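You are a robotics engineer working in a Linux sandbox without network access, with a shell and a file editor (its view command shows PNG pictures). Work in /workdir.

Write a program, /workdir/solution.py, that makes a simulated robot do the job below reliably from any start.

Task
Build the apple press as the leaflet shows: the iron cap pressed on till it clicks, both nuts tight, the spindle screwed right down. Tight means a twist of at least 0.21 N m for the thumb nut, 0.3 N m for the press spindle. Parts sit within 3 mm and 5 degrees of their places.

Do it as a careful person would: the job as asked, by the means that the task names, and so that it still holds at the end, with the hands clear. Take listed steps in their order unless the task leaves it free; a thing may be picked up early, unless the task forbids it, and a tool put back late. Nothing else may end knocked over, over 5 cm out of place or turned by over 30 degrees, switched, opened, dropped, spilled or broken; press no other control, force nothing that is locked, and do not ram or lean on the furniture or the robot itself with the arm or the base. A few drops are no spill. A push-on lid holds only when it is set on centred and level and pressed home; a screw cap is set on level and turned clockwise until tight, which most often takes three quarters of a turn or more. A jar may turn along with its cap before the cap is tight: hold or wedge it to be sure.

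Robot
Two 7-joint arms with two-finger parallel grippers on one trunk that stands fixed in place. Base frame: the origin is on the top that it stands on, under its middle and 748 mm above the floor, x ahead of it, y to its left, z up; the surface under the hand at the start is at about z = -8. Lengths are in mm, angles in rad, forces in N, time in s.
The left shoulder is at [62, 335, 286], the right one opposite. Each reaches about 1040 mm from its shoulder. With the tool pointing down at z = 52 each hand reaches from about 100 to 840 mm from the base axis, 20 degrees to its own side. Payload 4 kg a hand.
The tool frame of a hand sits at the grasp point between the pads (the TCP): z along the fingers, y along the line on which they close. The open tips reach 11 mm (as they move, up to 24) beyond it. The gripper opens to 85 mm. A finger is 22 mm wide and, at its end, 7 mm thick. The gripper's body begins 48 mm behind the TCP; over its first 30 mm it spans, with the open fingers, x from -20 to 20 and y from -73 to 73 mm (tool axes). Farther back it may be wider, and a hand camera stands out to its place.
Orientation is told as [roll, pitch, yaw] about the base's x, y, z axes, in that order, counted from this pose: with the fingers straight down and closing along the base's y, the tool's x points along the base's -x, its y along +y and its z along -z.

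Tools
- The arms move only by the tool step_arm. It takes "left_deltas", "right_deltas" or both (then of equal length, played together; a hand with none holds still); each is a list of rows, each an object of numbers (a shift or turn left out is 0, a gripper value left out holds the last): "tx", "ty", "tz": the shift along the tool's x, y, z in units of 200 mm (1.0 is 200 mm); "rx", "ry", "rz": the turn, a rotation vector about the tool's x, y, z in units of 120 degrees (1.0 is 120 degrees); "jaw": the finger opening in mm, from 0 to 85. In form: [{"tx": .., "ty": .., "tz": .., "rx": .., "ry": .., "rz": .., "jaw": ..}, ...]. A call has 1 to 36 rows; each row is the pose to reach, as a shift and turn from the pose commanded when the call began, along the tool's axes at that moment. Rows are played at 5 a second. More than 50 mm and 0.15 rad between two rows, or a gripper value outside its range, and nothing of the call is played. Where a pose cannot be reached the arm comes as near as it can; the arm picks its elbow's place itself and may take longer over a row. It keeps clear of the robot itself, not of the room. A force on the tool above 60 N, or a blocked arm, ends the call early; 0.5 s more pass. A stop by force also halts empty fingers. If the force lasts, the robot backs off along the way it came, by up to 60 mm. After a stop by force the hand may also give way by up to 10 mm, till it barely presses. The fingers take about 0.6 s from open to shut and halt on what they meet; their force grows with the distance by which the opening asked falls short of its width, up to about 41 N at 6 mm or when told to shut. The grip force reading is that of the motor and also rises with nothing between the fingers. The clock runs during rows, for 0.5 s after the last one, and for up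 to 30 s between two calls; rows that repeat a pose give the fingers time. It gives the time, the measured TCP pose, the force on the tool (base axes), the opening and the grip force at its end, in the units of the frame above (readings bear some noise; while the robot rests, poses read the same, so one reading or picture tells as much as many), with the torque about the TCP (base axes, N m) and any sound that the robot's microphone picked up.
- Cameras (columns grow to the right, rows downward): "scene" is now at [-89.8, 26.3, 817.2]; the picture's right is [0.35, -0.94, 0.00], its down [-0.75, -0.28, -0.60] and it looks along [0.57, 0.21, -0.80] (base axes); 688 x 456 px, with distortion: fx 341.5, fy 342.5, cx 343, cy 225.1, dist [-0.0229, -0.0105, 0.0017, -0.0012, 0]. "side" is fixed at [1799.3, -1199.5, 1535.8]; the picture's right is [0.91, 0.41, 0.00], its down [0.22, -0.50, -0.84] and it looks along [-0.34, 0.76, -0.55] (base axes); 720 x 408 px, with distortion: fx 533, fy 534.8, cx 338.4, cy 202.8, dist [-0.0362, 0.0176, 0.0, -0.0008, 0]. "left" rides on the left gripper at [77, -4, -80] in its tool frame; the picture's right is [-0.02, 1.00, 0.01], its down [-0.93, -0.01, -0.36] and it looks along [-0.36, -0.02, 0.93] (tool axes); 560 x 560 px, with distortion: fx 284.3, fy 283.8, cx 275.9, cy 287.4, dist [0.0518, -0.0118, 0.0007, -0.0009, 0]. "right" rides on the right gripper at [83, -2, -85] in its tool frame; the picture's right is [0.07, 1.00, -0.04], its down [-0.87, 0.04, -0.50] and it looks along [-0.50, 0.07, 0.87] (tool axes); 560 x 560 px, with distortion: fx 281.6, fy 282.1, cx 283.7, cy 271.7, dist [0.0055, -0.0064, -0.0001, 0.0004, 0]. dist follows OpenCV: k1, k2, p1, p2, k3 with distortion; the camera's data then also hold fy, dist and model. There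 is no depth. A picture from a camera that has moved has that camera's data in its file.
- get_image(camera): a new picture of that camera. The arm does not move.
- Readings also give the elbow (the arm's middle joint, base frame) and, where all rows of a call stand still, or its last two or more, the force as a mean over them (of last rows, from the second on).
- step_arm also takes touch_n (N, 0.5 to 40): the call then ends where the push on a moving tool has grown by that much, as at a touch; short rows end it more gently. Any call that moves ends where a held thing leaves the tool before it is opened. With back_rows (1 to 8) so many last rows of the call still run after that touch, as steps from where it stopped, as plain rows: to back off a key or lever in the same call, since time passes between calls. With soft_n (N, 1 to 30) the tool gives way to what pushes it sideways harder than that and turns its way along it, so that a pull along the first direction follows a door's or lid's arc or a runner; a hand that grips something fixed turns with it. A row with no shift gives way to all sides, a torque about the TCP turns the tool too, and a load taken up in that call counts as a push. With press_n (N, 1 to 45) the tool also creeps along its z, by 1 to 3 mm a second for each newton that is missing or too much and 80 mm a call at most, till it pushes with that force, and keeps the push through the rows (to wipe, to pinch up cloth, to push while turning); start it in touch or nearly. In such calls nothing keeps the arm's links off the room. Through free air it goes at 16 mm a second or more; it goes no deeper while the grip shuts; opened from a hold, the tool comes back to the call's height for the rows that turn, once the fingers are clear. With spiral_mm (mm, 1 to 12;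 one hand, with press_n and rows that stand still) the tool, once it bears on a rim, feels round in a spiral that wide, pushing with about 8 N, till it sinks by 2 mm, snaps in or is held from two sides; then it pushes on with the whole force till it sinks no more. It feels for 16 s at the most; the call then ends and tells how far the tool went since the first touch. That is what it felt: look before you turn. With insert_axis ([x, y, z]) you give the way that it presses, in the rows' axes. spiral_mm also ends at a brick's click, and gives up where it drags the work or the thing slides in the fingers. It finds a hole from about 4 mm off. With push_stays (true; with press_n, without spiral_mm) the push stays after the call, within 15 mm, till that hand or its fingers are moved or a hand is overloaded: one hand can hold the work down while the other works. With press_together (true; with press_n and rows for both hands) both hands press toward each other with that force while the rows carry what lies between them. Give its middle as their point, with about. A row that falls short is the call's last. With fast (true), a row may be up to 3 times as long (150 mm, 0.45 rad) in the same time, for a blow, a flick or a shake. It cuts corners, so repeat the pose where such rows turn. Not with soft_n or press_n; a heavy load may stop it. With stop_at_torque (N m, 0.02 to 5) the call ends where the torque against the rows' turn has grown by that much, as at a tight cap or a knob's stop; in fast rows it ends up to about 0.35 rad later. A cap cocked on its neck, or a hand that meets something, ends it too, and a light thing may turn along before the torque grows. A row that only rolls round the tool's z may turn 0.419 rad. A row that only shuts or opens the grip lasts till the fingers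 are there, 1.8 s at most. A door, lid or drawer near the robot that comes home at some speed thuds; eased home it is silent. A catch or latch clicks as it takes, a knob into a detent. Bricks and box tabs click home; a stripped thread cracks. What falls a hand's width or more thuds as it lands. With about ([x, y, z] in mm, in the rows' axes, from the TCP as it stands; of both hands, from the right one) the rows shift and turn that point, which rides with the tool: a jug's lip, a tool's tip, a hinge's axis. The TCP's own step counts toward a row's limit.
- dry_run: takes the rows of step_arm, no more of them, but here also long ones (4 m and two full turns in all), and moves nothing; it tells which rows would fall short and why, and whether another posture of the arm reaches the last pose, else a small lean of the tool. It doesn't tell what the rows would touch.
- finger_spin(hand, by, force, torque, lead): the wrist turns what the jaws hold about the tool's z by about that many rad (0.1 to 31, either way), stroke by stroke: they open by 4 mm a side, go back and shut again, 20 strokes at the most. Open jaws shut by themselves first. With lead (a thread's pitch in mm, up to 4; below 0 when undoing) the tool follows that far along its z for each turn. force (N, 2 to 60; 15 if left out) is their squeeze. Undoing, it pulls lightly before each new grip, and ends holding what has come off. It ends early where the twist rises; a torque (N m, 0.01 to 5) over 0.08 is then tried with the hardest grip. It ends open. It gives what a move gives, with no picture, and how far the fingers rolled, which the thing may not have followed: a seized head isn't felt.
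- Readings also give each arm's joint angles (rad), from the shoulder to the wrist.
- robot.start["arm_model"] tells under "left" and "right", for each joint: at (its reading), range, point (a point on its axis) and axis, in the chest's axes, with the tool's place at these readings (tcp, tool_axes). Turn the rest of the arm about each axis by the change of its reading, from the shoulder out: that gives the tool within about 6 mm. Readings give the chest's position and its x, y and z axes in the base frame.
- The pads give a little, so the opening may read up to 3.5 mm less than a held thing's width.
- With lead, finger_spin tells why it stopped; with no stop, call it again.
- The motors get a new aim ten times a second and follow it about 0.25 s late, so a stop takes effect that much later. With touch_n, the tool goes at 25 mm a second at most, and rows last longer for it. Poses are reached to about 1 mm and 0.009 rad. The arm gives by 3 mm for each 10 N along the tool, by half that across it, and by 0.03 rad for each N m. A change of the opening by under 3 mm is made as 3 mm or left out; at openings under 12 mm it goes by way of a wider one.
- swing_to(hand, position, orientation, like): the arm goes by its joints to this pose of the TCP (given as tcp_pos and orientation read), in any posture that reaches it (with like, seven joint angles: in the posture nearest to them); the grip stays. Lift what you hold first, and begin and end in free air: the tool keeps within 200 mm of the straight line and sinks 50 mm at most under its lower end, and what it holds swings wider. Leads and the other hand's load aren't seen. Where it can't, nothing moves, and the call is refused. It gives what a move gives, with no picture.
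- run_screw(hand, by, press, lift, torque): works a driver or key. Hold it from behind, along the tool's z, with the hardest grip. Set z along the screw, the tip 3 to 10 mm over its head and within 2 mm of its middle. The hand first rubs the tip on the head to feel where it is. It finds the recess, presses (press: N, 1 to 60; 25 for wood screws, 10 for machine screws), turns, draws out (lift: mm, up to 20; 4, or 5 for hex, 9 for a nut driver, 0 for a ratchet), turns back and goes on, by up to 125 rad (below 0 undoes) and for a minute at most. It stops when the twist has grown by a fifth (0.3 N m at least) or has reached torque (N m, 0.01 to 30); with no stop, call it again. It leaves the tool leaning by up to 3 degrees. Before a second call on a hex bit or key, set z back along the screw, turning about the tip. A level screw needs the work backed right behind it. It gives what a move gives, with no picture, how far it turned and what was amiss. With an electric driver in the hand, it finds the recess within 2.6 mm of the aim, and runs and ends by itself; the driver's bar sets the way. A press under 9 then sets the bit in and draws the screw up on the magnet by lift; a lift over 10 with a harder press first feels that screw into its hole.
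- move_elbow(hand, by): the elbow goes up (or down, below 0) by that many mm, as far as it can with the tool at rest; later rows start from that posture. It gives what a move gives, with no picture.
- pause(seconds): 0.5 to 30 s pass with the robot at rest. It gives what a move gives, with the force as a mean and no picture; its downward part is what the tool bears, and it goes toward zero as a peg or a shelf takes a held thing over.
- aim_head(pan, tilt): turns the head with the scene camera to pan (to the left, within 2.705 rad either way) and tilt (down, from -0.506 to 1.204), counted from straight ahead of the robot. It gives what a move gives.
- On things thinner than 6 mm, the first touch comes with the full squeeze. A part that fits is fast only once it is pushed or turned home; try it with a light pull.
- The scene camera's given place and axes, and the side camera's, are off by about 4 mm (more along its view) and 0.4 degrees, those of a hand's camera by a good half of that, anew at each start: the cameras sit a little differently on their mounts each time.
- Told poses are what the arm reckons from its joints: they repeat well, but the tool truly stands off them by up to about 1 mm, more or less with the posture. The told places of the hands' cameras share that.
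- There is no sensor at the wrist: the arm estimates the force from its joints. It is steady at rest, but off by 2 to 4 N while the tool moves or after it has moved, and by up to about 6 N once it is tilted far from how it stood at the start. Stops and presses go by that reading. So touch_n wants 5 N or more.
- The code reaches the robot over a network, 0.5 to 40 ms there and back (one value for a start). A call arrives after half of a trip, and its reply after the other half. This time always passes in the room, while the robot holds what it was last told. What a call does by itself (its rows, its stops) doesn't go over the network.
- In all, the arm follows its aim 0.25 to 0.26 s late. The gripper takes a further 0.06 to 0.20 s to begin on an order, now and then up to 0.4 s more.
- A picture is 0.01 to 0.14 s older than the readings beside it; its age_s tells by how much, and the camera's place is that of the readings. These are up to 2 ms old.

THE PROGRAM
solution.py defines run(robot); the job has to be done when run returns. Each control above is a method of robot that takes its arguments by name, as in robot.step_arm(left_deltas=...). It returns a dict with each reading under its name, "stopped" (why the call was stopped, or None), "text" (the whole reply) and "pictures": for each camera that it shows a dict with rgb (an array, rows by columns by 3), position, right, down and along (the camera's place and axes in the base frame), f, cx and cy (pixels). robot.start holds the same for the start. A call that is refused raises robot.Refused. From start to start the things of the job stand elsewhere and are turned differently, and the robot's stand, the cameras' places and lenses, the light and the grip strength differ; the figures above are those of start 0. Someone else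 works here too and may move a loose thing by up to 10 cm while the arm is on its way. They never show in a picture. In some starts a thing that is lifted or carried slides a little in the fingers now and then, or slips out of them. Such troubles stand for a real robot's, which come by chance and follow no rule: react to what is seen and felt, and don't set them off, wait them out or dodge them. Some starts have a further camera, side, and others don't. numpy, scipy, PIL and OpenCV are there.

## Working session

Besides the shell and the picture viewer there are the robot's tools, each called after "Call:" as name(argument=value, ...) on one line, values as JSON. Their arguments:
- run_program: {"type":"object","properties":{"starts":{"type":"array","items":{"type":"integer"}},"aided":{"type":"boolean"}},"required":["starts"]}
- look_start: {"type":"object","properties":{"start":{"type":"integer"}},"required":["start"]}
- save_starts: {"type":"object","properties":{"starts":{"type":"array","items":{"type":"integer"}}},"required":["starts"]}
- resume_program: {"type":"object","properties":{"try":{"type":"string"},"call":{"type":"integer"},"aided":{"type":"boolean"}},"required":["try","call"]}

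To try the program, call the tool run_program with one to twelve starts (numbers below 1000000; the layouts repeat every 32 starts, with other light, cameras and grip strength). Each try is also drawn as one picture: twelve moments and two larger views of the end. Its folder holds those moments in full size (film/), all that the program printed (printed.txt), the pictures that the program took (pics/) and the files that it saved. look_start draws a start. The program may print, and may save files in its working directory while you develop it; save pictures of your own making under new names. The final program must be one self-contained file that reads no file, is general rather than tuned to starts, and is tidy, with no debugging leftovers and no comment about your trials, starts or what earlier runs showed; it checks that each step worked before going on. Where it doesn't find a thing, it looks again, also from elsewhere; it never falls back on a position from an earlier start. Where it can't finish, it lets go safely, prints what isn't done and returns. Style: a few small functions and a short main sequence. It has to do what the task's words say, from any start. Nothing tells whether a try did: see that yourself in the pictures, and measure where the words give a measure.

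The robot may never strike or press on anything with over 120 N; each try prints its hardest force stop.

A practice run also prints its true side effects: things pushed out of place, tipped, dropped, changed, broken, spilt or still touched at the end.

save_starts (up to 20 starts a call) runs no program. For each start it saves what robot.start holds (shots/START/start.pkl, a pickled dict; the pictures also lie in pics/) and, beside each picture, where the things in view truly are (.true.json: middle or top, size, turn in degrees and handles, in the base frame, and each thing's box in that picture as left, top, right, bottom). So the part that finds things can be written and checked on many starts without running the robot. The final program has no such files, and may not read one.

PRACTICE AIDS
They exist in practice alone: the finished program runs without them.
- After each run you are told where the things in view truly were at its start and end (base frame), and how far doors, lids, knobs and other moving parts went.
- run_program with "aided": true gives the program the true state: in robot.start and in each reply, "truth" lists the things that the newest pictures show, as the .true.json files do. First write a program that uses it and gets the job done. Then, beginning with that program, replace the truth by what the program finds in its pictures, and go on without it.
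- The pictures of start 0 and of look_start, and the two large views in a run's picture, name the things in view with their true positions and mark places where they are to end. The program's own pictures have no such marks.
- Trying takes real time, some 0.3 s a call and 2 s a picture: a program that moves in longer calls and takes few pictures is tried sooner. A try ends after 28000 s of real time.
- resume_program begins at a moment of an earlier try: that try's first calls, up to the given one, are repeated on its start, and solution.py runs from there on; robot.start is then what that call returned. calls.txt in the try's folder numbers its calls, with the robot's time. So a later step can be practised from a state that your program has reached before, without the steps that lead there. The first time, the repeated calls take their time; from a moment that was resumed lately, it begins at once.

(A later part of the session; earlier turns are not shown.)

```bash
cd /workdir && cat src/e1_bench.py src/e1b_fallen.py src/e2_search.py
```

```text
# ---------------------------------------------------------------- the bench

class Part:
    def __init__(self, kind, pose, size):
        self.kind, self.pose, self.shape = kind, pose, SHAPES[kind].at(np.eye(4), size)
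        self.centre = self.shape.edges[:, :3].mean(0)
        self.built_in, self.studied = False, False

    def middle(self, pose=None):
        return carry(self.pose if pose is None else pose, self.centre)

    def reversed(self):
        """The part's pose, end for end."""
        return self.pose @ shift(z=self.shape.edges[:, 2].max()) @ turn(X * PI)

    def sits(self, pose, place):
        """Whether the part at this pose is as near to its place as the job asks."""
        return norm(self.middle(pose) - self.middle(place)) < 2.8 and pose[2, 2] > np.cos(4.5 * DEG)

    def has_entered(self, place):
        """Whether the part sits in its place, or on the thread that leads there."""
        if self.kind not in THREADS:
            return self.sits(self.pose, place)
        x, y, z = self.middle() - self.middle(place)
        return np.hypot(x, y) < 8 and -4 < z < THREADS[self.kind].length + 4 and self.pose[2, 2] > np.cos(7 * DEG)


class Bench:
    """What is known of the press and its parts, and the arms that work among them, one at a time."""

    def __init__(self, robot):
        self.robot = robot
        self.arms = [Arm(robot, side) for side in ("left", "right")]
        self.press, self.board, self.size = None, None, 1.0
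        self.parts, self.refuted, self.tried, self.wary = [], [], [], False
        self.first_views, self.first_things = [], None
        self.held, self.hold, self.grip = None, None, None

    def spot(self, x=0.0, y=0.0, z=0.0):
        """The pose of a place given in the press's frame at size 1."""
        return self.press @ shift(*np.multiply((x, y, z), self.size))

    def on_board(self, x=0.0, y=0.0, z=0.0):
        return self.board @ shift(*np.multiply((x, y, z), self.size))

    def assembly(self):
        """The press as far as it is built."""
        return join(PRESS.at(self.press, self.size), *(p.shape.at(p.pose) for p in self.parts if p.built_in))

    def move_press(self, pose):
        """Notes that the press, which stands loose, is now at this place on the board."""
        change = frame(np.r_[pose[:2, 3], self.press[2, 3]], Z, pose[:3, 0]) @ inv(self.press)
        self.press = change @ self.press
        for part in self.parts:
            if part.built_in:
                part.pose = change @ part.pose

    def things(self, without=None):
        return join(PRESS.at(self.press, self.size), FIXTURES.at(self.board, self.size),
                    *(p.shape.at(p.pose) for p in self.parts if p not in (without, self.held)))

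    def has_room(self, part, pose, margin):
        """Whether the part at this pose keeps this far from the other things, apart from a holder it stands in."""
        shape, others = part.shape.at(pose), self.things(part)
        if part.kind in HOLDERS and pose[2, 2] > 0.9:
            others = join(PRESS.at(self.press, self.size), *(p.shape.at(p.pose) for p in self.parts if p is not part))
        return gap(shape, others, abs(margin) + 1) > margin and np.median(others.distance(core(shape))) > 1

    def off_press(self, point):
        return norm(point[:2] - self.press[:2, 3])

    def part_in(self, kind, place):
        return next((part for part in self.parts if part.kind == kind and part.has_entered(place)), None)

    def ground(self):
        return join(BOARD, TABLE).at(self.board, self.size)

    def surroundings(self):
        """The arms' feet, and the space behind the board, where the leaflet leans."""
        feet = [tube(55, 0, 270).at(shift(*arm.shoulder[:2])) for arm in self.arms]
        slope = box((100, 1000, 290), (-50, -380, 145)).at(shift(-180) @ turn(Y * -25 * DEG))
        return join(*feet, join(slope, box((150, 1000, 262), (-375, -380, 131))).at(self.board))

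    def room(self):
        if self.press is None:
            return box((3000, 3000, 420))
        return join(self.surroundings(), self.ground(), self.things())

    def hazards(self):
        """Where a part may have come to stand unseen: anywhere on the table, and in the beam."""
        table = box((3000, 3000, 250))
        if any(part.built_in and part.kind == "beam" for part in self.parts):
            return join(table, tube(45, 0, 265).at(self.press))
        return table

    def body(self, arm):
        hand = hand_shape(max(arm.opening, arm.jaw))
        return join(hand, self.held.shape.at(self.hold)) if self.held and arm is self.arm else hand

    def travel(self, goal, arm=None):
        """Goes to the goal by a free way; after a mishap it comes down there slowly, ready to stop at a touch."""
        arm = arm or self.arm
        for prepare in (arm.raise_elbow, arm.raise_elbow, arm.straighten):
            prepare()
            corners = arm.route(goal, self.body(arm), self.room(), self.hazards())
            if arm.follow(corners[:4]) and arm.follow(corners[3:], touch_n=15) if self.wary else arm.follow(corners):
                return
            say(arm, "travel off", goal)
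        raise Failed("the arm did not get there")

    def park(self, arm):
        self.travel(arm.pose_at(np.r_[370, np.sign(arm.shoulder[1]) * 1.15, 650, -Z, arm.stance(arm.pose)[6]]), arm)

    def use(self, arm):
        if arm is not self.arm:
            self.park(self.arm)
            self.arm = arm

    def viewpoint(self, arm, target, eye):
        """A free pose in reach from which the arm's camera sees the target, and how far it is from the eye."""
        body, room, roll = self.body(arm), join(self.room(), self.hazards()), arm.stance(arm.pose)[6]
        easy = arm.shoulder + unit((eye - arm.shoulder) * (1, 1, 0)) * 420 + 120 * Z
        for share in np.arange(0, 1.01, 0.1):
            place, options = eye + (easy - eye) * share, []
            for spin, nod in itertools.product(np.arange(0, 2 * PI, PI / 8), (0, -0.3)):
                pose = frame(place, target - place, Y) @ turn(Z * spin) @ turn(X * nod) @ inv(arm.mount)
                stance = arm.stance(pose)
                if arm.leeway(stance) > 0:
                    options.append((np.arccos(-pose[2, 2]) + 0.1 * abs(stance[6] - roll) - nod, pose))
            for _, pose in sorted(options, key=lambda option: option[0]):
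                if arm.clearance(pose, body, room) > 20:
                    return pose, norm(place - eye)
        return None, np.inf

    def look(self, target, eye, any_arm=False):
        options = [(*self.viewpoint(arm, target, eye), arm) for arm in (self.arms if any_arm else [self.arm])]
        pose, _, arm = min(options, key=lambda option: option[1] + 120 * (option[2] is not self.arm))
        if pose is None:
            raise Failed("no place to look from")
        self.use(arm)
        arm.jaw = 85
        self.travel(pose)
        return arm.view()

    def circle_press(self):
        sights = [((20, 110, 30), (-90, 90, 300)), ((20, -110, 30), (-90, -90, 320)), ((30, 0, 30), (20, -60, 380)),
                  ((40, -100, 30), (150, -90, 300)), ((40, 100, 30), (150, 90, 260))]
        return [self.look(self.on_board(*target)[:3, 3], self.on_board(*eye)[:3, 3]) for target, eye in sights]

    def look_round(self, aside=(0, 0, 0)):
        sights = [((-30, 300), (-80, 260, 330)), ((40, 380), (60, 420, 300)), ((100, 240), (140, 240, 300))]
        return [self.look(self.on_board(x, side * y)[:3, 3], self.on_board(u, side * v, w)[:3, 3] + aside, any_arm=True)
                for side in (-1, 1) for (x, y), (u, v, w) in sights[::-side]]

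    def first_view_like(self, view):
        """The first survey's view from the same place, by the same camera if it can be."""
        near = [first for first in self.first_views if norm(first.eye - view.eye) < 25]
        return min(near, key=lambda first: any(first.focal != view.focal), default=None)

    def touch(self, point, force=6):
        """Sets the shut fingers down on a point between the posts, and returns the height at which they bear."""
        arm, tips = self.arm, shift(z=tip_reach(0))
        goal = max((frame(point, -Z, side * self.press[:3, 0]) @ inv(tips) for side in (1, -1)),
                   key=lambda pose: arm.leeway(arm.stance(pose)))
        arm.jaw = 0
        self.travel(shift(z=15) @ goal)
        arm.slide(shift(z=-12) @ goal, 3, touch_n=6)
        arm.press(force, 6)
        return (arm.pose @ tips)[2, 3]


# ---------------------------------------------------------------- finding what has fallen

def moved(shape, other):
    """The solids of the shape that the other lacks, a little swollen."""
    gone = norm(shape.poses[:, None, :3, 3] - other.poses[:, :3, 3], axis=2).min(1) > 2.5
    return Shape(shape.poses[gone], shape.half[gone] + 3, shape.bore[gone] * 0.8, ())


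class Change:
    """What a view shows that the first survey did not, apart from the things that are known to have moved."""

    def __init__(self, bench, view):
        earlier = bench.first_view_like(view)
        pixels = np.dstack(np.meshgrid(*(np.arange(0, n, 2) for n in view.size)))
        rays = np.insert((pixels - view.centre) / view.focal, 2, 1, axis=2) @ view.pose[:3, :3].T
        ground = view.eye + rays * (view.eye[2] - bench.board[2, 3]) / np.maximum(-rays[..., 2:], 0.1)
        then, now, points = bench.first_things, bench.things(), ground.reshape(-1, 3)
        known = view.shows(points, moved(now, then)) & earlier.shows(points, moved(then, now))
        known = known.reshape(ground.shape[:2])
        new, old = (np.log(sample(v.image, v.pixels(ground)).clip(0) + 20) for v in (view, earlier))
        ratio = cv2.GaussianBlur(new - old, (0, 0), 1) - np.median((new - old)[known], 0)
        size = norm(ratio - 0.8 * ratio.mean(2, keepdims=True), axis=2)
        self.view, self.map = view, np.float32(np.dstack([known * (size / 0.1 - 0.5).clip(0, 1), known]))
        self.distances = self.edge_distances((size > 0.07) | ~known)

    def edge_distances(self, mask):
        """For each of eight directions, how far each pixel is from an edge near the mask that runs that way."""
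        image = self.view.image
        mask = cv2.resize(cv2.dilate(np.uint8(mask), None), image.shape[1::-1])
        edges = cv2.Canny(np.uint8(image.clip(0, 255)), 15, 30, L2gradient=True) * mask > 0
        ways = unit(grain(image, 0.7))
        return np.array([cv2.distanceTransform(np.uint8(~edges | (ways @ (np.cos(a), np.sin(a)) < 0.75)),
                                               cv2.DIST_L2, 3) for a in np.arange(8) * PI / 4])

    def nearness(self, points, directions, reach):
        """For points on edges, how near a new edge of their direction runs, from 0 to 1."""
        pixels = self.view.pixels(points)
        ahead = self.view.pixels(points + directions) - pixels
        way = np.rint(np.arctan2(ahead[..., 1], ahead[..., 0]) * 8 / PI).astype(int) % 8
        pixels = np.rint(pixels.clip(0, self.view.size - 1)).astype(int)
        return np.exp(-self.distances[way, pixels[..., 1], pixels[..., 0]] / reach)


def novelty(changes, points):
    """For a grid of points, how well the views agree that something has come there, from 0 to 1."""
    total = sum(sample(change.map, change.view.pixels(points) / 2) for change in changes)
    return (total[..., 0] + 0.3) / (total[..., 1] + 1.5)


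def changed_spots(bench, changes):
    """The places that have changed the most, on the table or up on the press."""
    layers = [plane_grid(bench.on_board(34, 0, height), (290, 560), 4) for height in np.arange(-7, 210, 10)]
    scores = np.ravel([cv2.blur(novelty(changes, layer), (3, 3)) for layer in layers])
    points = np.reshape(layers, (-1, 3))
    scores *= (points[:, 2] < 70) | (norm(points[:, :2] - bench.press[:2, 3], axis=1) < 110)
    best = np.argsort(-scores)[:12000]
    return points[best], scores[best]


def outline_samples(shape, rng):
    """Some of the shape's edges and of its tubes' flanks, as rows of point, direction and radius."""
    rows = [np.insert(shape.edges, 6, 0, axis=1)]
    for pose, half in zip(shape.poses[shape.bore >= 0], shape.half[shape.bore >= 0]):
        axis = line(*carry(pose, [-half * Z, half * Z]))
        rows += [np.insert(axis, 6, radius, axis=1) for radius in (half[0], -half[0])] * 2
    return rng.permutation(np.vstack(rows))[:60]


def tumbled_poses(part, changes, spot, count):
    """Poses of any attitude round the spot in which the part suits the new edges: the survivors of a random search."""
    rng = np.random.default_rng(0)
    changes = sorted((c for c in changes if c.view.shows(spot[None])[0]), key=lambda c: norm(c.view.eye - spot))[:6]
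    arms, directions, radii = np.split(outline_samples(part.shape.at(shift(*-part.centre)), rng), [3, 6], axis=1)

    def score(turns, middles):
        points, ways = arms @ turns + middles[:, None], directions @ turns
        flanks = [points + radii * unit(np.cross(ways, points - change.view.eye)) for change in changes]
        nearness = sum(change.nearness(flank, ways, 3) for change, flank in zip(changes, flanks))
        return (nearness * (0.5 + novelty(changes, points))).mean(1)

    turns = Rotation.random(3000, rng).as_matrix()
    middles = spot - (rng.choice(arms, (3000, 1)) @ turns)[:, 0] * rng.random((3000, 1)) + rng.normal(0, 4, (3000, 3))
    scores = score(turns, middles)
    for _ in range(130):
        kept = np.argsort(-scores)[:max(int(0.93 * len(scores)), 60)]
        turns, middles, scores = turns[kept], middles[kept], scores[kept]
        steps = rng.normal(0, 1, (len(kept), 6)) * rng.choice((0.3, 1, 3, 7), (len(kept), 1))
        spins = steps[:, 3:] / np.sqrt((arms ** 2).sum(1).mean() - (arms ** 2).mean(0))
        trial = Rotation.from_rotvec(spins).as_matrix() @ turns, middles + steps[:, :3]
        gains = score(*trial) - scores
        turns[gains > 0], middles[gains > 0] = trial[0][gains > 0], trial[1][gains > 0]
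        scores += gains.clip(0)
    poses = [frame(middles[k], turns[k, 2], turns[k, 0]) @ shift(*-part.centre) for k in np.argsort(-scores)]
    return [poses[k] for k in np.geomspace(1, len(poses), count).astype(int) - 1]




# ---------------------------------------------------------------- finding the loose parts

def resting(shape, rotvec):
    """The pose of the shape when it is turned so and lies on the plane z = 0 with its middle over the origin."""
    points = carry(turn(rotvec), shape.edges[:, :3])
    return shift(*-(points.min(0) + points.max(0))[:2] / 2, -points[:, 2].min()) @ turn(rotvec)


def core(shape):
    """Points inside the shape's first solid."""
    a = np.linspace(0, 2 * PI, 16, endpoint=False)
    half = (shape.half[0] + max(shape.bore[0], 0) * (X + Y)) / 2
    return carry(shape.poses[0], np.c_[np.cos(a), np.sin(a), np.cos(3 * a + 0.5)] * half)


def tints(view, points, blockers=None):
    """Brightness, red over green and green over blue at the points, as logarithms; masked where they don't show."""
    red, green, blue = np.log(sample(view.image, view.pixels(points)[None])[0].clip(0) + 40).T
    hidden = np.repeat(~view.shows(points, blockers), 3)
    return np.ma.array(np.c_[(red + green + blue) / 3, red - green, green - blue], mask=hidden)


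class Search:
    """A search for parts in a set of views."""

    def __init__(self, bench, views, changes=()):
        self.bench, self.views, self.changes = bench, views, changes
        board = plane_grid(bench.on_board(34), (150, 370), 20).reshape(-1, 3)
        self.board = np.ma.median(np.ma.vstack([tints(view, board) for view in views]), 0)

    def colour_match(self, part, patches):
        """For each patch of points, how well its colour suits the part, from 0 to 1."""
        points, others = np.vstack(patches), self.bench.things(part)
        seen = np.ma.array([tints(view, points, others) for view in self.views])
        off = np.ma.median(seen.reshape(len(seen), len(patches), -1, 3), 2) - self.board - TINTS[part.kind]
        slack = np.abs(TINTS[part.kind]) * (0, 0.3, 0.4) + (0.6, 0.22, 0.28)
        return np.ma.median(1 / (1 + ((off / slack) ** 2).sum(2) ** 1.5), 0).filled(0)

    def likeness(self, part, poses):
        return self.colour_match(part, [carry(pose, core(part.shape)) for pose in poses])

    def credit(self, part, score, pose):
        """The score, less a share if the first survey showed the same there without such a part."""
        seen = [sample(c.map, c.view.pixels(carry(pose, core(part.shape)))[None] / 2)[0] for c in self.changes]
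        changed, known = np.reshape(seen, (-1, 2)).sum(0)
        return score * min(0.4 + (changed + 6) / (known + 10), 1)

    def settled(self, part, pose):
        """The pose, tilted and lowered till the part rests on the board or on the table beside it."""
        bench, middle, points = self.bench, part.middle(pose), carry(pose, part.shape.edges[:, :3])
        heights = points[:, 2] - bench.board[2, 3]
        beside = BOARD.at(bench.board, bench.size).distance(points - np.outer(heights + 1, Z)) > 0
        x, y, z = linprog(Z, (middle - points) * (1, 1, 0) - Z, heights + BOARD_THICKNESS * bench.size * beside,
                          bounds=[(-0.25, 0.25), (-0.25, 0.25), (None, None)]).x
        return about(shift(*middle), np.r_[0, 0, z, y, -x, 0]) @ pose

    def refined(self, part, pose, things, spread=(3, 3, 3, 0.1, 0.1, 0.1)):
        """The score and the pose of the part's best fit near this pose."""
        middle = (pose @ part.shape.poses[0])[:3, 3]
        views = sorted((v for v in self.views if v.shows(middle[None])[0]), key=lambda v: norm(v.eye - middle))[:6]
        pose = fit(part.shape, pose, views, spread, things, shift(*middle), (7, 4, 2))
        doubts = sum(kind == part.kind and norm(place - part.middle(pose)) < 5 for kind, place in self.bench.refuted)
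        return support(part.shape.at(pose), views, things)[0] * self.likeness(part, [pose])[0] * 0.7 ** doubts, pose

    def polished(self, part, pose, things, tries):
        """Like refined, but it also tries so many other leans, and prefers a part that rests by itself."""
        best = self.refined(part, pose, things)
        for a in np.arange(tries) * 2.4:
            lean = about(shift(*(best[1] @ part.shape.poses[0])[:3, 3]), np.r_[0, 0, 0, np.cos(a), np.sin(a), 0] / 9)
            best = max(best, self.refined(part, lean @ best[1], things), key=lambda found: found[0])
        rested = self.refined(part, self.settled(part, best[1]), things, (3, 3, 0.2, 0, 0, 0.1))
        return rested if rested[0] > best[0] - 0.1 else best

    def guesses(self, part, rotvec, drop, most):
        bench, rest = self.bench, resting(part.shape, rotvec)
        shape = part.shape.at(rest)
        sweep = 2 * PI if any(rotvec) else PI if part.kind in OBLONG else 0.01
        headings = np.arange(0, sweep, 3 / norm(shape.edges[:, :2], axis=1).max())
        scores, spots = zip(*candidates(shape, self.views, bench.on_board(34, 0, -drop), (290, 560), headings, 300))
        order = np.argsort(-np.multiply(scores, self.likeness(part, [spot @ rest for spot in spots])))
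        clear = bench.surroundings().distance([spot[:3, 3] + 25 * Z for spot in spots]) > 10
        poses = (self.settled(part, spots[k] @ rest) for k in order if clear[k])
        return list(itertools.islice((pose for pose in poses if bench.has_room(part, pose, -4)), most))

    def fallen(self, part):
        """Poses in which the part may have come to lie, on or against other things, where the views have changed."""
        points, scores = changed_spots(self.bench, self.changes)
        scores, poses = scores * self.colour_match(part, points[:, None]) ** 0.5, []
        for _ in range(6):
            spot = points[scores.argmax()]
            poses += tumbled_poses(part, self.changes, spot, 6)
            scores[norm(points - spot, axis=1) < 45] = 0
        return poses

    def add(self, kind, count, rests, hints):
        """Adds up to so many parts of this kind to the bench: resting in one of these ways, as hinted, or fallen."""
        bench, probe = self.bench, Part(kind, np.eye(4), self.bench.size)
        things, poses = bench.things(), hints + (self.fallen(probe) if self.changes else [])
        for rotvec, drop in itertools.product(rests, (0, 10)):
            poses += self.guesses(probe, rotvec, drop, 2 * count + 3)

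        def ranked(found):
            return sorted((f for f in found if bench.has_room(probe, f[1], -3)), key=lambda f: -self.credit(probe, *f))

        found = ranked(self.refined(probe, pose, things) for pose in poses)[:3 * count + 1]
        for score, pose in ranked(self.polished(probe, f[1], things, 12 * (k < 2)) for k, f in enumerate(found)):
            if count and score > 0.27 and bench.has_room(probe, pose, -3):
                bench.parts.append(Part(kind, pose, bench.size))
                count -= 1
                if kind != "stave" or score < 0.5 or not count: log("found", kind, round(score, 2), round(self.credit(probe, 1, pose), 2), probe.middle(pose).round(), pose[2, :3])
```

```bash
cd /workdir && cat src/e3_survey.py src/f1_planning.py src/g_main.py
```

```text
# ---------------------------------------------------------------- taking stock

def spot_press(bench):
    """Finds the press roughly, by its colour and then from above by its shape."""
    views = [View(bench.robot.start["pictures"][name]) for name in ("scene", "left", "right")]
    for eye in ((400, 300, 520), (450, 0, 520), None):
        spot, found = greenest_spot(views), []
        views = [bench.look(spot, spot + offset) for offset in ((60, 60, 340), (-60, 60, 340))]
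        for height in (-3, 6, 15):
            for _, pose in candidates(PRESS.at(np.eye(4), 0.97), views, shift(*spot[:2], height), (200, 200),
                                      np.arange(0, 2 * PI, 3 * DEG), 1):
                trial = [copy.copy(view) for view in views]
                pose, size, _ = calibrate(pose, 0.97, trial, (20, 10), (6, 4, 3, 2))
                found.append((support(PRESS.at(pose, size), trial)[0], pose, size))
        score, pose, size = max(found, key=lambda f: f[0])
        log("press spotted", round(score, 2))
        if score > 0.45:
            return pose, size, views
        if eye:
            views = [bench.look(np.multiply(eye, (1.3, 1, 0)), np.array(eye, float))]
    raise Failed("the press's base is not to be seen")


def find_press(bench):
    """Measures the press, its height by touch, and on it how the two hand cameras sit.  Returns the views."""
    left, right = bench.arms
    right.straighten()
    bench.park(right)
    left.straighten()
    bench.press, bench.size, views = spot_press(bench)
    bench.board = bench.press
    views += bench.circle_press()
    bench.press, bench.size, first = calibrate(bench.press, bench.size, views, (20, 10))
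    floor = bench.spot(z=FLOOR)[:3, 3]
    felt = shift(z=bench.touch(floor) - floor[2]) @ bench.press
    left.lift(30)
    log("seen z", round(bench.press[2, 3], 1))
    bench.press, bench.size, second = calibrate(felt, bench.size, views, (20, 0.01))
    bench.board, left.mount_error = bench.press, first @ second
    bench.use(right)
    more = bench.circle_press()
    right.mount_error = calibrate(bench.press, bench.size, more, (0.2, 0.1))[2]
    log("press", vec(bench.press), round(bench.size, 3), vec(left.mount_error), vec(right.mount_error), support(bench.assembly(), views), support(bench.assembly(), more))
    return views + more


def follow_press(bench, views):
    """Finds the press again if it has been moved."""
    shape = bench.assembly().at(inv(bench.press))
    poses = [bench.press]
    if support(bench.assembly(), views)[0] < 0.45:
        poses += [pose for _, pose in candidates(shape, views, bench.press, (260, 260), np.arange(-90, 90, 2) * DEG, 3)]
    poses = [fit(shape, pose, views, (3, 3, 0, 0, 0, 0.03), reaches=(7, 4, 2)) for pose in poses]
    bench.move_press(max(poses, key=lambda pose: support(shape.at(pose), views)[0]))


def take_stock(bench, views, lost="hoop", seated=None):
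    """Brings the list of the loose parts into line with the views; it looks first for the kind that may be lost."""
    search, doubtful = Search(bench, views), []
    for part in [p for p in bench.parts if not p.built_in and p is not seated]:
        (score, part.pose), part.studied = search.polished(part, part.pose, bench.things(part), 0), False
        if score < 0.45:
            log("gone", part.kind, round(score, 2), part.middle())
            bench.parts.remove(part)
            doubtful.append(part)
    search.changes = [Change(bench, view) for view in views if bench.first_view_like(view)]
    for fallen, kind in itertools.product((False, True), sorted(TINTS, key=lambda kind: kind != lost)):
        missing = COUNTS.get(kind, 1) - sum(part.kind == kind for part in bench.parts)
        hints = [part.pose for part in doubtful if part.kind == kind]
        if missing > 0:
            search.add(kind, missing, RESTS[kind][:None if fallen or hints or kind == "spindle" else 1], hints)
    if not bench.first_views:
        bench.first_views, bench.first_things = views, bench.things()
    dump(bench, views)


def sight_in_seat(bench, part, places, views):
    """The support and the pose of the part at the best of these places, where it may lean a little."""
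    poses = [place @ turn(0.03 * lean) for place in places for lean in (0 * X, X, -X, Y, -Y)]
    return best_fit(part.shape, poses, views, (0.6, 0.6, 0.8, 0.015, 0.015, 0.03), bench.things(part))


def mouth(kind, place):
    """Where a part is set down: in its place, or where its thread begins."""
    return shift(z=THREADS[kind].length) @ place if kind in THREADS else place


def find_in_seat(bench, kind, place, views):
    """Notes and returns the part that the views show in this place or on its thread, if there is one."""
    known = bench.part_in(kind, place)
    part = known or Part(kind, mouth(kind, place), bench.size)
    height = part.pose[2, 3] - place[2, 3] if kind in THREADS else 0
    places = [shift(z=height) @ place @ turn(Z * heading) for heading in (ROUND / 2 if kind == "spindle" else [0])]
    score, part.pose = sight_in_seat(bench, part, places, views)
    log("in seat?", vec(inv(place) @ part.pose), round(score, 2))
    if score < 0.42 or not part.has_entered(place):
        return None
    if not known:
        bench.parts.append(part)
    return part


# ---------------------------------------------------------------- planning

# A part begins to engage at the height lead over its seat, and may stop as far as slack over it when it is let down.
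Seat = namedtuple("Seat", "pose lead slack", defaults=[2.5])
Move = namedtuple("Move", "part arm grip seat")
LIFT, ABOVE = 32, 12


def slant(pose):
    return np.arccos(np.clip(-pose[2, 2], -1, 1))


def hover(tool):
    """Where the hand waits before a grip and goes after it: above, or behind if it lies too flat for that."""
    return shift(z=45) @ tool if slant(tool) < 0.9 else tool @ shift(z=-45)


def way_out(bench, part, pose):
    """The shift that draws the part out from under the press, so that it can be lifted."""
    away, press = unit((part.middle(pose) - bench.press[:3, 3]) * (1, 1, 0)), PRESS.at(bench.press, bench.size)
    for length in range(0, 130, 15):
        if all(gap(part.shape.at(shift(*length * away + z * Z) @ pose), press) > -1 for z in (10, 20, LIFT)):
            return length * away * 1.2
    return 0 * away


class Planner:
    """Chooses the arm and the grip with which to move a part."""

    def __init__(self, bench, part):
        self.bench, self.part, self.known = bench, part, {}
        self.things, self.ground = join(bench.surroundings(), bench.things(part)), bench.ground()

    def trouble(self, arm, grip, pose):
        """How cramped, far off and hard to see the grip on the part at this pose is."""
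        tool, hand = pose @ grip.pose, hand_shape(grip.width).at(pose @ grip.pose)
        leeway = min(arm.leeway(arm.stance(p)) for p in (tool, hover(tool), shift(z=45) @ tool))
        clear = leeway > 0 and gap(hand, self.ground, 3) > 1 and arm.clearance(tool, hand_shape(grip.free), self.things)
        if clear <= 0:
            return np.inf
        hidden = join(hand, self.things).hides(carry(pose, self.part.shape.edges[::4, :3]), (tool @ arm.mount)[:3, 3])
        failures = sum(used is arm and norm(between(tool, other) * np.repeat([1, 40], 3)) < 15
                       for used, other in self.bench.tried)
        return 10 / (leeway + 15) + 3 / (clear + 1.5) + hidden.mean() + 0.5 * failures ** 2

    def cost(self, arm, grip, pose):
        tool = pose @ grip.pose
        if slant(tool) > 1.6:
            return np.inf
        key = arm, grip.width, *tool.round(2).ravel()
            self.known[key] = self.trouble(arm, grip, pose)

    def is_possible(self, start, move):
        """Whether the hand fits round the part, and can come and go at both ends of the move."""
        _, arm, grip, seat = move
        empty, loaded = hand_shape(grip.free), join(hand_shape(grip.width), self.part.shape.at(inv(grip.pose)))
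        room, first, last = join(self.things, self.ground), start @ grip.pose, seat.pose @ grip.pose
        ends = ((hover(first), empty), (shift(*way_out(self.bench, self.part, start)[:2], LIFT) @ first, loaded),
                (hover(last), empty), (shift(z=seat.lead + ABOVE) @ last, loaded))
        return gap(hand_shape(grip.width + 3).at(grip.pose), self.part.shape, 3) > 0.5 and all(
            arm.reaches(pose) and arm.clearance(pose, body, room) > -2 and arm.way_up(pose, 330, body, room)
            for pose, body in ends)

    def best(self, start, seats):
        """The best way to take the part from start to one of the seats in one grip, if there is any."""
        bench, part = self.bench, self.part
        headings = FACES if part.kind in OBLONG and part.kind not in THREADS else ROUND
        seats = [seat._replace(pose=seat.pose @ turn(Z * heading)) for seat in seats for heading in headings]
        ups, options = np.array([start[2, :3], *(seat.pose[2, :3] for seat in seats)]), grips(part.kind, bench.size)
        slants = np.arccos(np.clip(-np.array([grip.pose[:3, 2] for grip in options]) @ ups.T, -1, 1))
        awkward = slants[:, 0] + slants[:, 1:].min(1, initial=np.inf) + [grip.cost for grip in options]
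        least, best = np.inf, None
        for k, arm in itertools.product(np.argsort(awkward), bench.arms):
            total = awkward[k] + 0.25 * (arm is not bench.arm)
            if total < least and (total := total + self.cost(arm, options[k], start)) < least:
                totals = [total + self.cost(arm, options[k], seat.pose) for seat in seats]
                for n in np.argsort(totals)[:3]:
                    move = Move(part, arm, options[k], seats[n])
                    if totals[n] < least and self.is_possible(start, move):
                        least, best = totals[n], move
        return best


def free_spots(bench, part, count):
    """Clear spots on the board with room for the part, as near as can be to where both arms reach."""
    grid = plane_grid(bench.on_board(34), (130, 350), 15).reshape(-1, 3)
    things = bench.things(part)
    room = np.min([things.distance(grid + Z * z) for z in (5, 30)], 0)
    need = min(norm(np.ptp(part.shape.edges[:, :3], axis=0)) / 2 + 12, 0.8 * room.max())
    spots = []
    for point in sorted(grid[room > need], key=lambda point: norm(point - 520 * X)):
        if all(norm(point - other) > 90 for other in spots):
            spots.append(point)
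    return [shift(*point) for point in spots[:count]]


def stations(bench, part, rotvec):
    """The seats in which the part, turned so, can be put down to take it anew."""
    if part.kind in HOLDERS and not any(rotvec):
        seats = [Seat(bench.on_board(*holder.poses[0, :2, 3], 3) @ turn(Z * PI / 2), 2 * holder.half[0, 2], 6)
                 for holder in HOLDERS[part.kind]]
    else:
        headings = ROUND[::2] if any(rotvec) else ROUND[:10:2] if part.kind in OBLONG else [0]
        seats = [Seat(spot @ turn(Z * heading) @ resting(part.shape, rotvec), 0, 6)
                 for spot in free_spots(bench, part, 3) for heading in headings]
    return [seat for seat in seats if bench.has_room(part, seat.pose, 8)]


def next_move(bench, parts, seat):
    """The move that brings one of the parts to the seat or nearer to it, and whether it is the last."""
    goals, rests, planners = [seat], RESTS[parts[0].kind], [Planner(bench, part) for part in parts]
    for stops in range(len(rests) + 1):
        if stops:
            onward = (s for s in stations(bench, parts[0], rests[stops - 1]) if planners[0].best(s.pose, goals))
            goals = goals + list(itertools.islice(onward, 10))
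        for planner, part in zip(planners, parts):
            starts = (part.pose, part.reversed()) if part.kind in REVERSIBLE else [part.pose]
            for start in sorted(starts, key=lambda pose: -pose[2, 2]):
                if move := planner.best(start, goals):
                    part.pose = start
                    return move, stops == 0
    raise Failed(f"the {parts[0].kind} cannot be gripped where it lies")


# ---------------------------------------------------------------- the job

def leaflet(bench):
    """The parts and their seats, in the leaflet's order."""
    across = turn(Z * PI / 2)
    sockets = [bench.press @ turn(Z * k * PI / 5) @ shift(SOCKET * bench.size, 0, FLOOR * bench.size) @ across
               for k in (5, 4, 6, 3, 7, 2, 8, 1, 9, 0)]
    return [("sieve", Seat(bench.spot(GROOVE, 0, FLOOR) @ across, 20)),
            ("ring", Seat(bench.spot(z=FLOOR), 20)),
            *(("stave", Seat(socket, 20)) for socket in sockets),
            ("hoop", Seat(bench.spot(z=129), 14, 7)),
            ("plunger", Seat(bench.spot(z=37), 110)),
            ("cap", Seat(bench.spot(z=144), 10, 6)),
            ("beam", Seat(bench.spot(z=SHOULDER) @ across, 28)),
            *(("nut", Seat(bench.spot(0, y, 188), 6, 3.5)) for y in (POST, -POST)),
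            ("spindle", Seat(bench.spot(z=158.6), 15, 6))]


def choices(bench, kind):
    """The loose parts of this kind, the handiest first.  One that has fallen into the press has to go first."""
    parts = [part for part in bench.parts if part.kind == kind and not part.built_in]
    if not parts:
        raise Failed(f"no loose {kind} is to be seen")
    for part in parts:
        if not part.studied and (kind == "spindle" or part.pose[2, 2] < 0.97):
            study(bench, part)
    parts.sort(key=lambda part: (abs(part.pose[2, 2]) < 0.97, bench.off_press(part.middle())))
    return [part for part in parts if bench.off_press(part.middle()) < 90] or parts


def bring(bench, kind, seat):
    """Sets a loose part into the seat and returns it.  If it needs another grip, it is put down on the way."""
    parts = choices(bench, kind)
    for _ in range(5):
        move, last = next_move(bench, parts, seat)
        print("==", kind, move.arm.side, round(slant(move.part.pose @ move.grip.pose) / DEG), round(slant(move.grip.pose) / DEG), round(move.grip.cost, 1), last)
        pick_up(bench, move)
        place = put(bench, move.seat)
        release(bench)
        if last:
            bench.move_press(place @ inv(move.seat.pose) @ bench.press)
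            return move.part
        study(bench, move.part)
    raise Failed(f"the {kind} cannot be brought to its place")


def build_in(bench, number):
    kind, seat = leaflet(bench)[number]
    part = bench.part_in(kind, seat.pose) or bring(bench, kind, seat._replace(pose=mouth(kind, seat.pose)))
    place = leaflet(bench)[number][1].pose
    if kind in THREADS:
        screw_down(bench, part, place)
    if kind == "cap":
        click_on(bench, part)
    confirm(bench, part, place)


def let_go(bench):
    """Puts back what the hand still carries, opens the fingers and draws the hand away."""
    arm = bench.arm
    if bench.held and arm.opening > 1:
        try:
            put(bench, Seat(bench.held.pose, 30, 8))
        except Failed:
            arm.lift(min(bench.press[2, 3] + 30 - arm.pose[2, 3], 0), 5, touch_n=8)
        release(bench)
    else:
        bench.held = None
        arm.set_jaw(arm.opening + 8)
        arm.slide(hover(arm.pose), 12)


def look_again(bench, number, attempt):
    """Surveys the press, the step's seat and the board anew; every other time from different places."""
    near, far = bench.circle_press(), bench.look_round(attempt % 2 * carry(turn(Z * 1.2 * attempt), (50, 0, 30)))
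    follow_press(bench, near + far)
    kind, seat = leaflet(bench)[number]
    take_stock(bench, near + far, kind, find_in_seat(bench, kind, seat.pose, near))


def do_step(bench, number):
    """Does one step of the leaflet.  After a mishap it frees the hand, looks again and tries anew."""
    for arm in bench.arms:
        arm.heard_click = False
    for attempt in itertools.count(1):
        bench.wary = attempt > 1
        try:
            if attempt > 1:
                look_again(bench, number, attempt)
            return build_in(bench, number)
        except (Failed, bench.robot.Refused) as mishap:
            print("!! MISHAP", number, attempt, repr(mishap), bench.arm.reply["time_s"], extra(bench.arm.reply))
            let_go(bench)
            if attempt == 5:
                raise


def run(robot):
    bench, done = Bench(robot), 0
    try:
        take_stock(bench, find_press(bench) + bench.look_round())
        for done in range(len(leaflet(bench))):
            do_step(bench, done)
        print("The press is built.")
    except (Failed, robot.Refused) as mishap:
        rest = dict.fromkeys(kind for kind, _ in leaflet(bench)[done:]) if bench.press is not None else SHAPES
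        print(f"Not done: {', '.join(rest)} ({mishap}).")
    bench.park(bench.arm)
```

```bash
cd /workdir && cat src/f2_handling.py dev/hooks.py
```

```text
# ---------------------------------------------------------------- picking and placing

ASIDES = (130, 70, 230), (-70, -130, 230)


def pick_up(bench, move):
    part, arm, grip, _ = move
    bench.use(arm)
    bench.tried.append((arm, part.pose @ grip.pose))
    arm.jaw = grip.free
    bench.travel(hover(part.pose @ grip.pose))
    views, others = [arm.view()], bench.things(part)
    lean = 0.03 if part.kind == "spindle" else 0.005
    pose = fit(part.shape, part.pose, views, (2, 2, 0.2, lean, lean, 0.05), others, shift(*part.middle()), (8, 4, 2))
    log("pregrasp", vec(inv(part.pose) @ pose), support(part.shape.at(pose), views, others))
    if support(part.shape.at(pose), views, others)[0] < 0.35:
        bench.refuted.append((part.kind, part.middle()))
        raise Failed(f"the {part.kind} is no longer where it was")
    part.pose, goal = pose, pose @ grip.pose
    arm.slide((goal + hover(goal)) / 2, 8)
    arm.slide(goal, touch_n=10)
    say(arm, "at", goal)
    if arm.pose[2, 3] > goal[2, 3] + 3:
        raise Failed(f"the fingers met something beside the {part.kind}")
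    arm.set_jaw(grip.shut)
    say(arm, "shut %.1f" % grip.width, goal)
    if grip.width and abs(arm.opening - grip.width) > 3.4:
        raise Failed(f"the fingers missed the {part.kind}")
    bench.held, bench.hold, bench.grip = part, inv(grip.pose), grip
    if any(draw := way_out(bench, part, pose)):
        arm.slide(shift(*draw[:2], 4) @ arm.pose, 5, touch_n=12)
    if arm.lift(LIFT, 5, touch_n=18)["stopped"]:
        say(arm, "lift")
        raise Failed(f"the {part.kind} did not come up")


def sight_hold(bench, views, trust):
    """Measures how the held part sits in the fingers.  A slide has to show by more than trust to be believed."""
    arm, part, pads = bench.arm, bench.held, bench.arm.pose @ shift(z=14)
    spread = (1, 0.3, 1, 0.02, 0.02, 0.02) if part.kind == "spindle" else (1, 0.3, 1, 0.003, 0.02, 0.005)
    poses = [about(pads, np.array(slid)) @ arm.pose @ bench.hold
             for slid in itertools.product((0, 3, -3), [0], (0, 3, 6, -3), [0], (0, 0.06, -0.06), [0])]
    score, pose = best_fit(part.shape, poses, views, spread, bench.things(), pads, trust)
    log("hold", vec(inv(pads) @ pose @ inv(bench.hold) @ shift(z=14)), round(score, 2))
    if score < 0.3:
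        raise Failed(f"the {part.kind} does not show in the fingers")
    bench.hold = inv(arm.pose) @ pose


def sight_seat(bench, pose, views):
    """Where a seat is for the arm in this posture, by the press or the holders that the views show."""
    blockers = bench.things()
    if bench.held:
        blockers = join(blockers, bench.held.shape.at(bench.arm.pose @ bench.hold))
    in_press = bench.off_press(pose[:3, 3]) < 110
    host = bench.assembly() if in_press else FIXTURES.at(bench.board, bench.size)
    place = fit(host.at(inv(pose)), pose, views, (0.7, 0.7, 0.4, 0, 0, 0.003), blockers, reaches=(4, 2))
    score, count = support(host.at(place @ inv(pose)), views, blockers)
    log("host", vec(inv(pose) @ place), (score, count))
    if in_press and score < 0.3 and count > 50:
        raise Failed("the press is no longer where it was")
    return place


def put(bench, seat):
    """Lowers the held part into the seat, and returns where it found the seat."""
    arm = bench.arm

    def height():
        return (arm.pose @ bench.hold)[2, 3] - place[2, 3]

    bench.travel(shift(z=seat.lead + ABOVE) @ seat.pose @ inv(bench.hold))
    for trust in (0.12, 0.04, 0):
        views = [arm.view()]
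        sight_hold(bench, views, trust)
        place = sight_seat(bench, seat.pose, views)
        arm.creep(bench.hold, place, seat.lead + np.array([8, 5, 2]))
        arm.lift(-height() - 3, 3, touch_n=8)
        log("down", vec(inv(place) @ arm.pose @ bench.hold), arm.force)
        if arm.opening < 1 or "blocked" in (arm.reply["stopped"] or ""):
            raise Failed(f"the {bench.held.kind} was lost or the arm was blocked")
        if height() > seat.slack and seat.lead:
            arm.press(8, spiral_mm=4, insert_axis=(-arm.pose[2, :3]).tolist())
            say(arm, "spiral")
            log("down", vec(inv(place) @ arm.pose @ bench.hold))
        if height() <= seat.slack:
            return place
        arm.lift(seat.lead + ABOVE - height(), 6)
    raise Failed(f"the {bench.held.kind} does not go into its place")


def release(bench):
    arm, part = bench.arm, bench.held
    part.pose, bench.held = arm.pose @ bench.hold, None
    arm.set_jaw(bench.grip.free)
    arm.slide(hover(arm.pose), 12)


def study(bench, part):
    """Looks from several sides at how a part rests."""
    middle = part.middle()
    views = [bench.look(middle, middle + offset, any_arm=True) for offset in ((-70, 100, 230), *ASIDES)]
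    score, part.pose = Search(bench, views).polished(part, part.pose, bench.things(part), 12)
    log("studied", part.middle().round(), part.pose[2, :3], round(score, 2))
    part.studied = True
    if score < 0.22:
        bench.refuted.append((part.kind, middle))
        raise Failed(f"the {part.kind} is not where it seemed to be")


def turned_as_left(part, place):
    """The place with the heading in which the hand left the part; a spindle may have lagged behind the fingers."""
    if part.kind not in THREADS:
        return [place]
    lags = (0, 0.12, 0.24, 0.36, 0.48) if part.kind in OBLONG else [0]
    return [frame(place[:3, 3], Z, part.pose[:3, 0]) @ turn(Z * lag) for lag in lags]


def confirm(bench, part, place):
    """Sees that the part stands in its seat; in doubt it looks from two more places."""
    views, middle = [bench.arm.view()], part.middle(place)
    for offset in (None, *ASIDES):
        if offset:
            views.append(bench.look(middle, middle + offset))
        score, pose = sight_in_seat(bench, part, turned_as_left(part, place), views)
        log("seated", vec(inv(place) @ pose), round(score, 2))
        if score > (0.42 if offset else 0.48) and part.sits(pose, place):
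            part.pose, part.built_in = pose, True
            return
    raise Failed(f"the {part.kind} does not sit in its place")


def click_on(bench, cap):
    """Presses the cap down with the finger tips, harder and harder, till it is heard to click home."""
    arm = bench.arm
    bench.touch(carry(cap.pose, 18 * Z))
    for force in (15, 25, 35, 45):
        arm.press(force)
        if arm.heard_click:
            break
    else:
        arm.lift(-2.5, 1)
    say(arm, f"click {(arm.pose[2, 3] - tip_reach(0) - bench.press[2, 3]) / bench.size:.1f}")
    arm.lift(20, 5)
    arm.jaw = 60
    arm.lift(20)
    if not any(arm.heard_click for arm in bench.arms):
        raise Failed("the cap did not click")


# ---------------------------------------------------------------- screwing

CLEAR = 22


def top_grip(bench, part):
    return min(grips(part.kind, bench.size), key=lambda grip: grip.cost + slant(grip.pose))


def line_up(bench, part, place):
    """Brings a hand over the part and turns it half round.  Returns where it saw the seat, and its idle twist."""
    grip = top_grip(bench, part)
    tool = shift(*place[:2, 3], part.pose[2, 3] + CLEAR) @ grip.pose
    stances = {arm: np.r_[arm.stance(tool)[:6], -PI / 2] for arm in bench.arms}
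    bench.use(max(bench.arms, key=lambda arm: arm.leeway(stances[arm]) + 40 * (arm is bench.arm)))
    arm = bench.arm
    arm.jaw = grip.free
    bench.travel(arm.pose_at(stances[arm]))
    first = sight_seat(bench, place, [arm.view()])
    idle = np.mean([arm.roll(PI / 24) for _ in range(24)])
    log("idle", round(idle, 2), arm.side)
    return (first + sight_seat(bench, place, [arm.view()])) / 2, idle


def take_hold(bench, part, place):
    """Looks how the part stands on its thread, turns the hand back as far as it can, and grips the part."""
    arm, grip, others = bench.arm, top_grip(bench, part), bench.things(part)
    poses = turned_as_left(part, shift(*place[:2, 3], part.pose[2, 3]))
    spread = (0.2, 0.2, 1.5, 0.004, 0.004, 0.05 * (part.kind in OBLONG))
    score, pose = best_fit(part.shape, poses, [arm.view()], spread, others)
    log("stands", vec(inv(place) @ pose), vec(inv(poses[0]) @ pose), round(score, 2))
    if score < 0.25:
        raise Failed(f"the {part.kind} has not taken the thread")
    part.pose, stance = pose, arm.stance(frame(np.r_[place[:2, 3], pose[2, 3]], Z, pose[:3, 0]) @ grip.pose)
    stance[6] = (stance[6] + 2.9) % THREADS[part.kind].period - 2.9
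    arm.roll(stance[6] - arm.stance(arm.pose)[6])
    for _ in range(4):
        if arm.slide(arm.pose_at(stance), 8, touch_n=12)["stopped"]:
            raise Failed(f"the fingers met the {part.kind}")
        if norm((arm.pose - place)[:2, 3]) < 0.4:
            break
    arm.set_jaw(0)
    say(arm, f"hold {_}", arm.pose_at(stance))
    if abs(arm.opening - grip.width) > 3.4:
        raise Failed(f"the fingers missed the {part.kind}")


def stroke(arm, thread, height, idle):
    """Turns the gripped part, which is this high over its seat, and tells whether it has got tight.

    Near the seat it goes by small steps and adds up the noisy readings of the twist.  The part is tight when they
    lie well over the tight twist, or when they stay high for long and the part prises the fingers open.
    """
    left, free = 2.85 - arm.stance(arm.pose)[6], (height - 1.2) / thread.pitch * 2 * PI - 1
    if free > 0.5:
        arm.roll(min(left, free), press_n=4, stop_at_torque=0.6)
        say(arm, f"stroke {arm.stance(arm.pose)[6]:.2f}")
    left, surplus, narrowest = 2.85 - arm.stance(arm.pose)[6], np.zeros(2), arm.opening
    while left > 0.03:
        step = 0.03 if surplus[1] > 0.1 else 0.1
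        load = arm.roll(step, thread.pitch) - idle
        print(f"{100 * load:.0f}" + "^" * (arm.opening > narrowest + 0.25), *extra(arm.reply), end=" ")
        left, narrowest = left - step, min(narrowest, arm.opening)
        surplus = np.maximum(surplus + load - thread.tight * np.array([1.2, 0.6]), 0)
        if surplus[0] > 0.6 or surplus[1] > 2 and arm.opening > narrowest + 0.25:
            return True
    return False


def screw_down(bench, part, place):
    """Turns the part down its thread, stroke by stroke, till it is tight."""
    place, idle = line_up(bench, part, place)
    arm = bench.arm
    for _ in range(16):
        take_hold(bench, part, place)
        hold = inv(arm.pose) @ part.pose
        is_tight = stroke(arm, THREADS[part.kind], (part.pose - place)[2, 3], idle)
        part.pose = arm.pose @ hold
        arm.set_jaw(top_grip(bench, part).free)
        arm.lift(CLEAR, 8)
        if is_tight:
            return
    raise Failed(f"the {part.kind} does not get tight")


# ---- dev hooks
import pickle, time
np.set_printoptions(suppress=True, linewidth=170, precision=2)
def vec(p): return (between(np.eye(4), p) * [1, 1, 1, 57.3, 57.3, 57.3]).round(2)
NAMES = {"oak stave": "stave", "drain ring": "ring", "spout sieve": "sieve", "basket hoop": "hoop", "wooden plunger": "plunger", "cross beam": "beam", "iron cap": "cap"}
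def truth_parts(things, size):
    out = []
    for t in things:
        if t["name"] in NAMES:
            out.append(Part(NAMES[t["name"]], shift(*t["centre"][:2], t["foot_top_z"][0]) @ turn(Z * t["yaw"] * DEG), size))
    return out
def extra(r): return [l for l in r["text"].split("\n") if not l.startswith(("left_", "right_", "chest", "head", "time", "left joints", "right joints"))]
def say(arm, tag, goal=None):
    r = arm.reply
    print(f"{r['time_s']:6.1f} {tag}", "" if goal is None else (between(goal, arm.pose) * [1, 1, 1, 57.3, 57.3, 57.3]).round(2), "f", arm.force, "t", arm.torque, "o", arm.opening, r[arm.side + "_gripper_force"], extra(r))
def log(*a): print("      ", *[(round(float(x[0]), 2), x[1]) if isinstance(x, tuple) else x for x in a])
_init = View.__init__
def _keep(self, picture, mount_error=np.eye(4), hand=None):
    _init(self, picture, mount_error, hand); self.picture = picture
View.__init__ = _keep
def pack(v): return dict(picture=v.picture, pose=v.pose, hand=v.hand and vars(v.hand))
_dumps = []
def dump(b, views):
    _dumps.append(1)
    if len(_dumps) < 4 and "FakeRobot" not in globals():
        pickle.dump(dict(press=b.press, board=b.board, size=b.size, views=[pack(v) for v in views], errors=[a.mount_error for a in b.arms], mounts=[a.mount for a in b.arms], parts=[(p.kind, p.pose, p.built_in) for p in b.parts]), open("survey.pkl" if len(_dumps) == 1 else f"survey{len(_dumps)}.pkl", "wb"))
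_note = Arm.note
_events = []
def _n(self, reply):
    r = _note(self, reply)
    for l in extra(r):
        if any(w in l for w in ("heard", "leant", "blocked", "left the", "leaves", "slid", "60 N")) and reply is not self.robot.start:
            print("  **", r["time_s"], l); _events.append((r["time_s"], l[:50]))
    return r
Arm.note = _n
if "run" in globals():
    _run, _print, _mis = run, print, []
    def print(*a, **k):
        if a and a[0] == "!! MISHAP": _mis.append(a[1:5])
        _print(*a, **k)
    def run(robot):
        t = time.time()
        try: _run(robot)
        finally: _print(" " * 2500 * ("STATE" not in globals())); _print("SUMMARY", _mis, _events, "cpu", round(time.process_time()), "real", round(time.time() - t))
```

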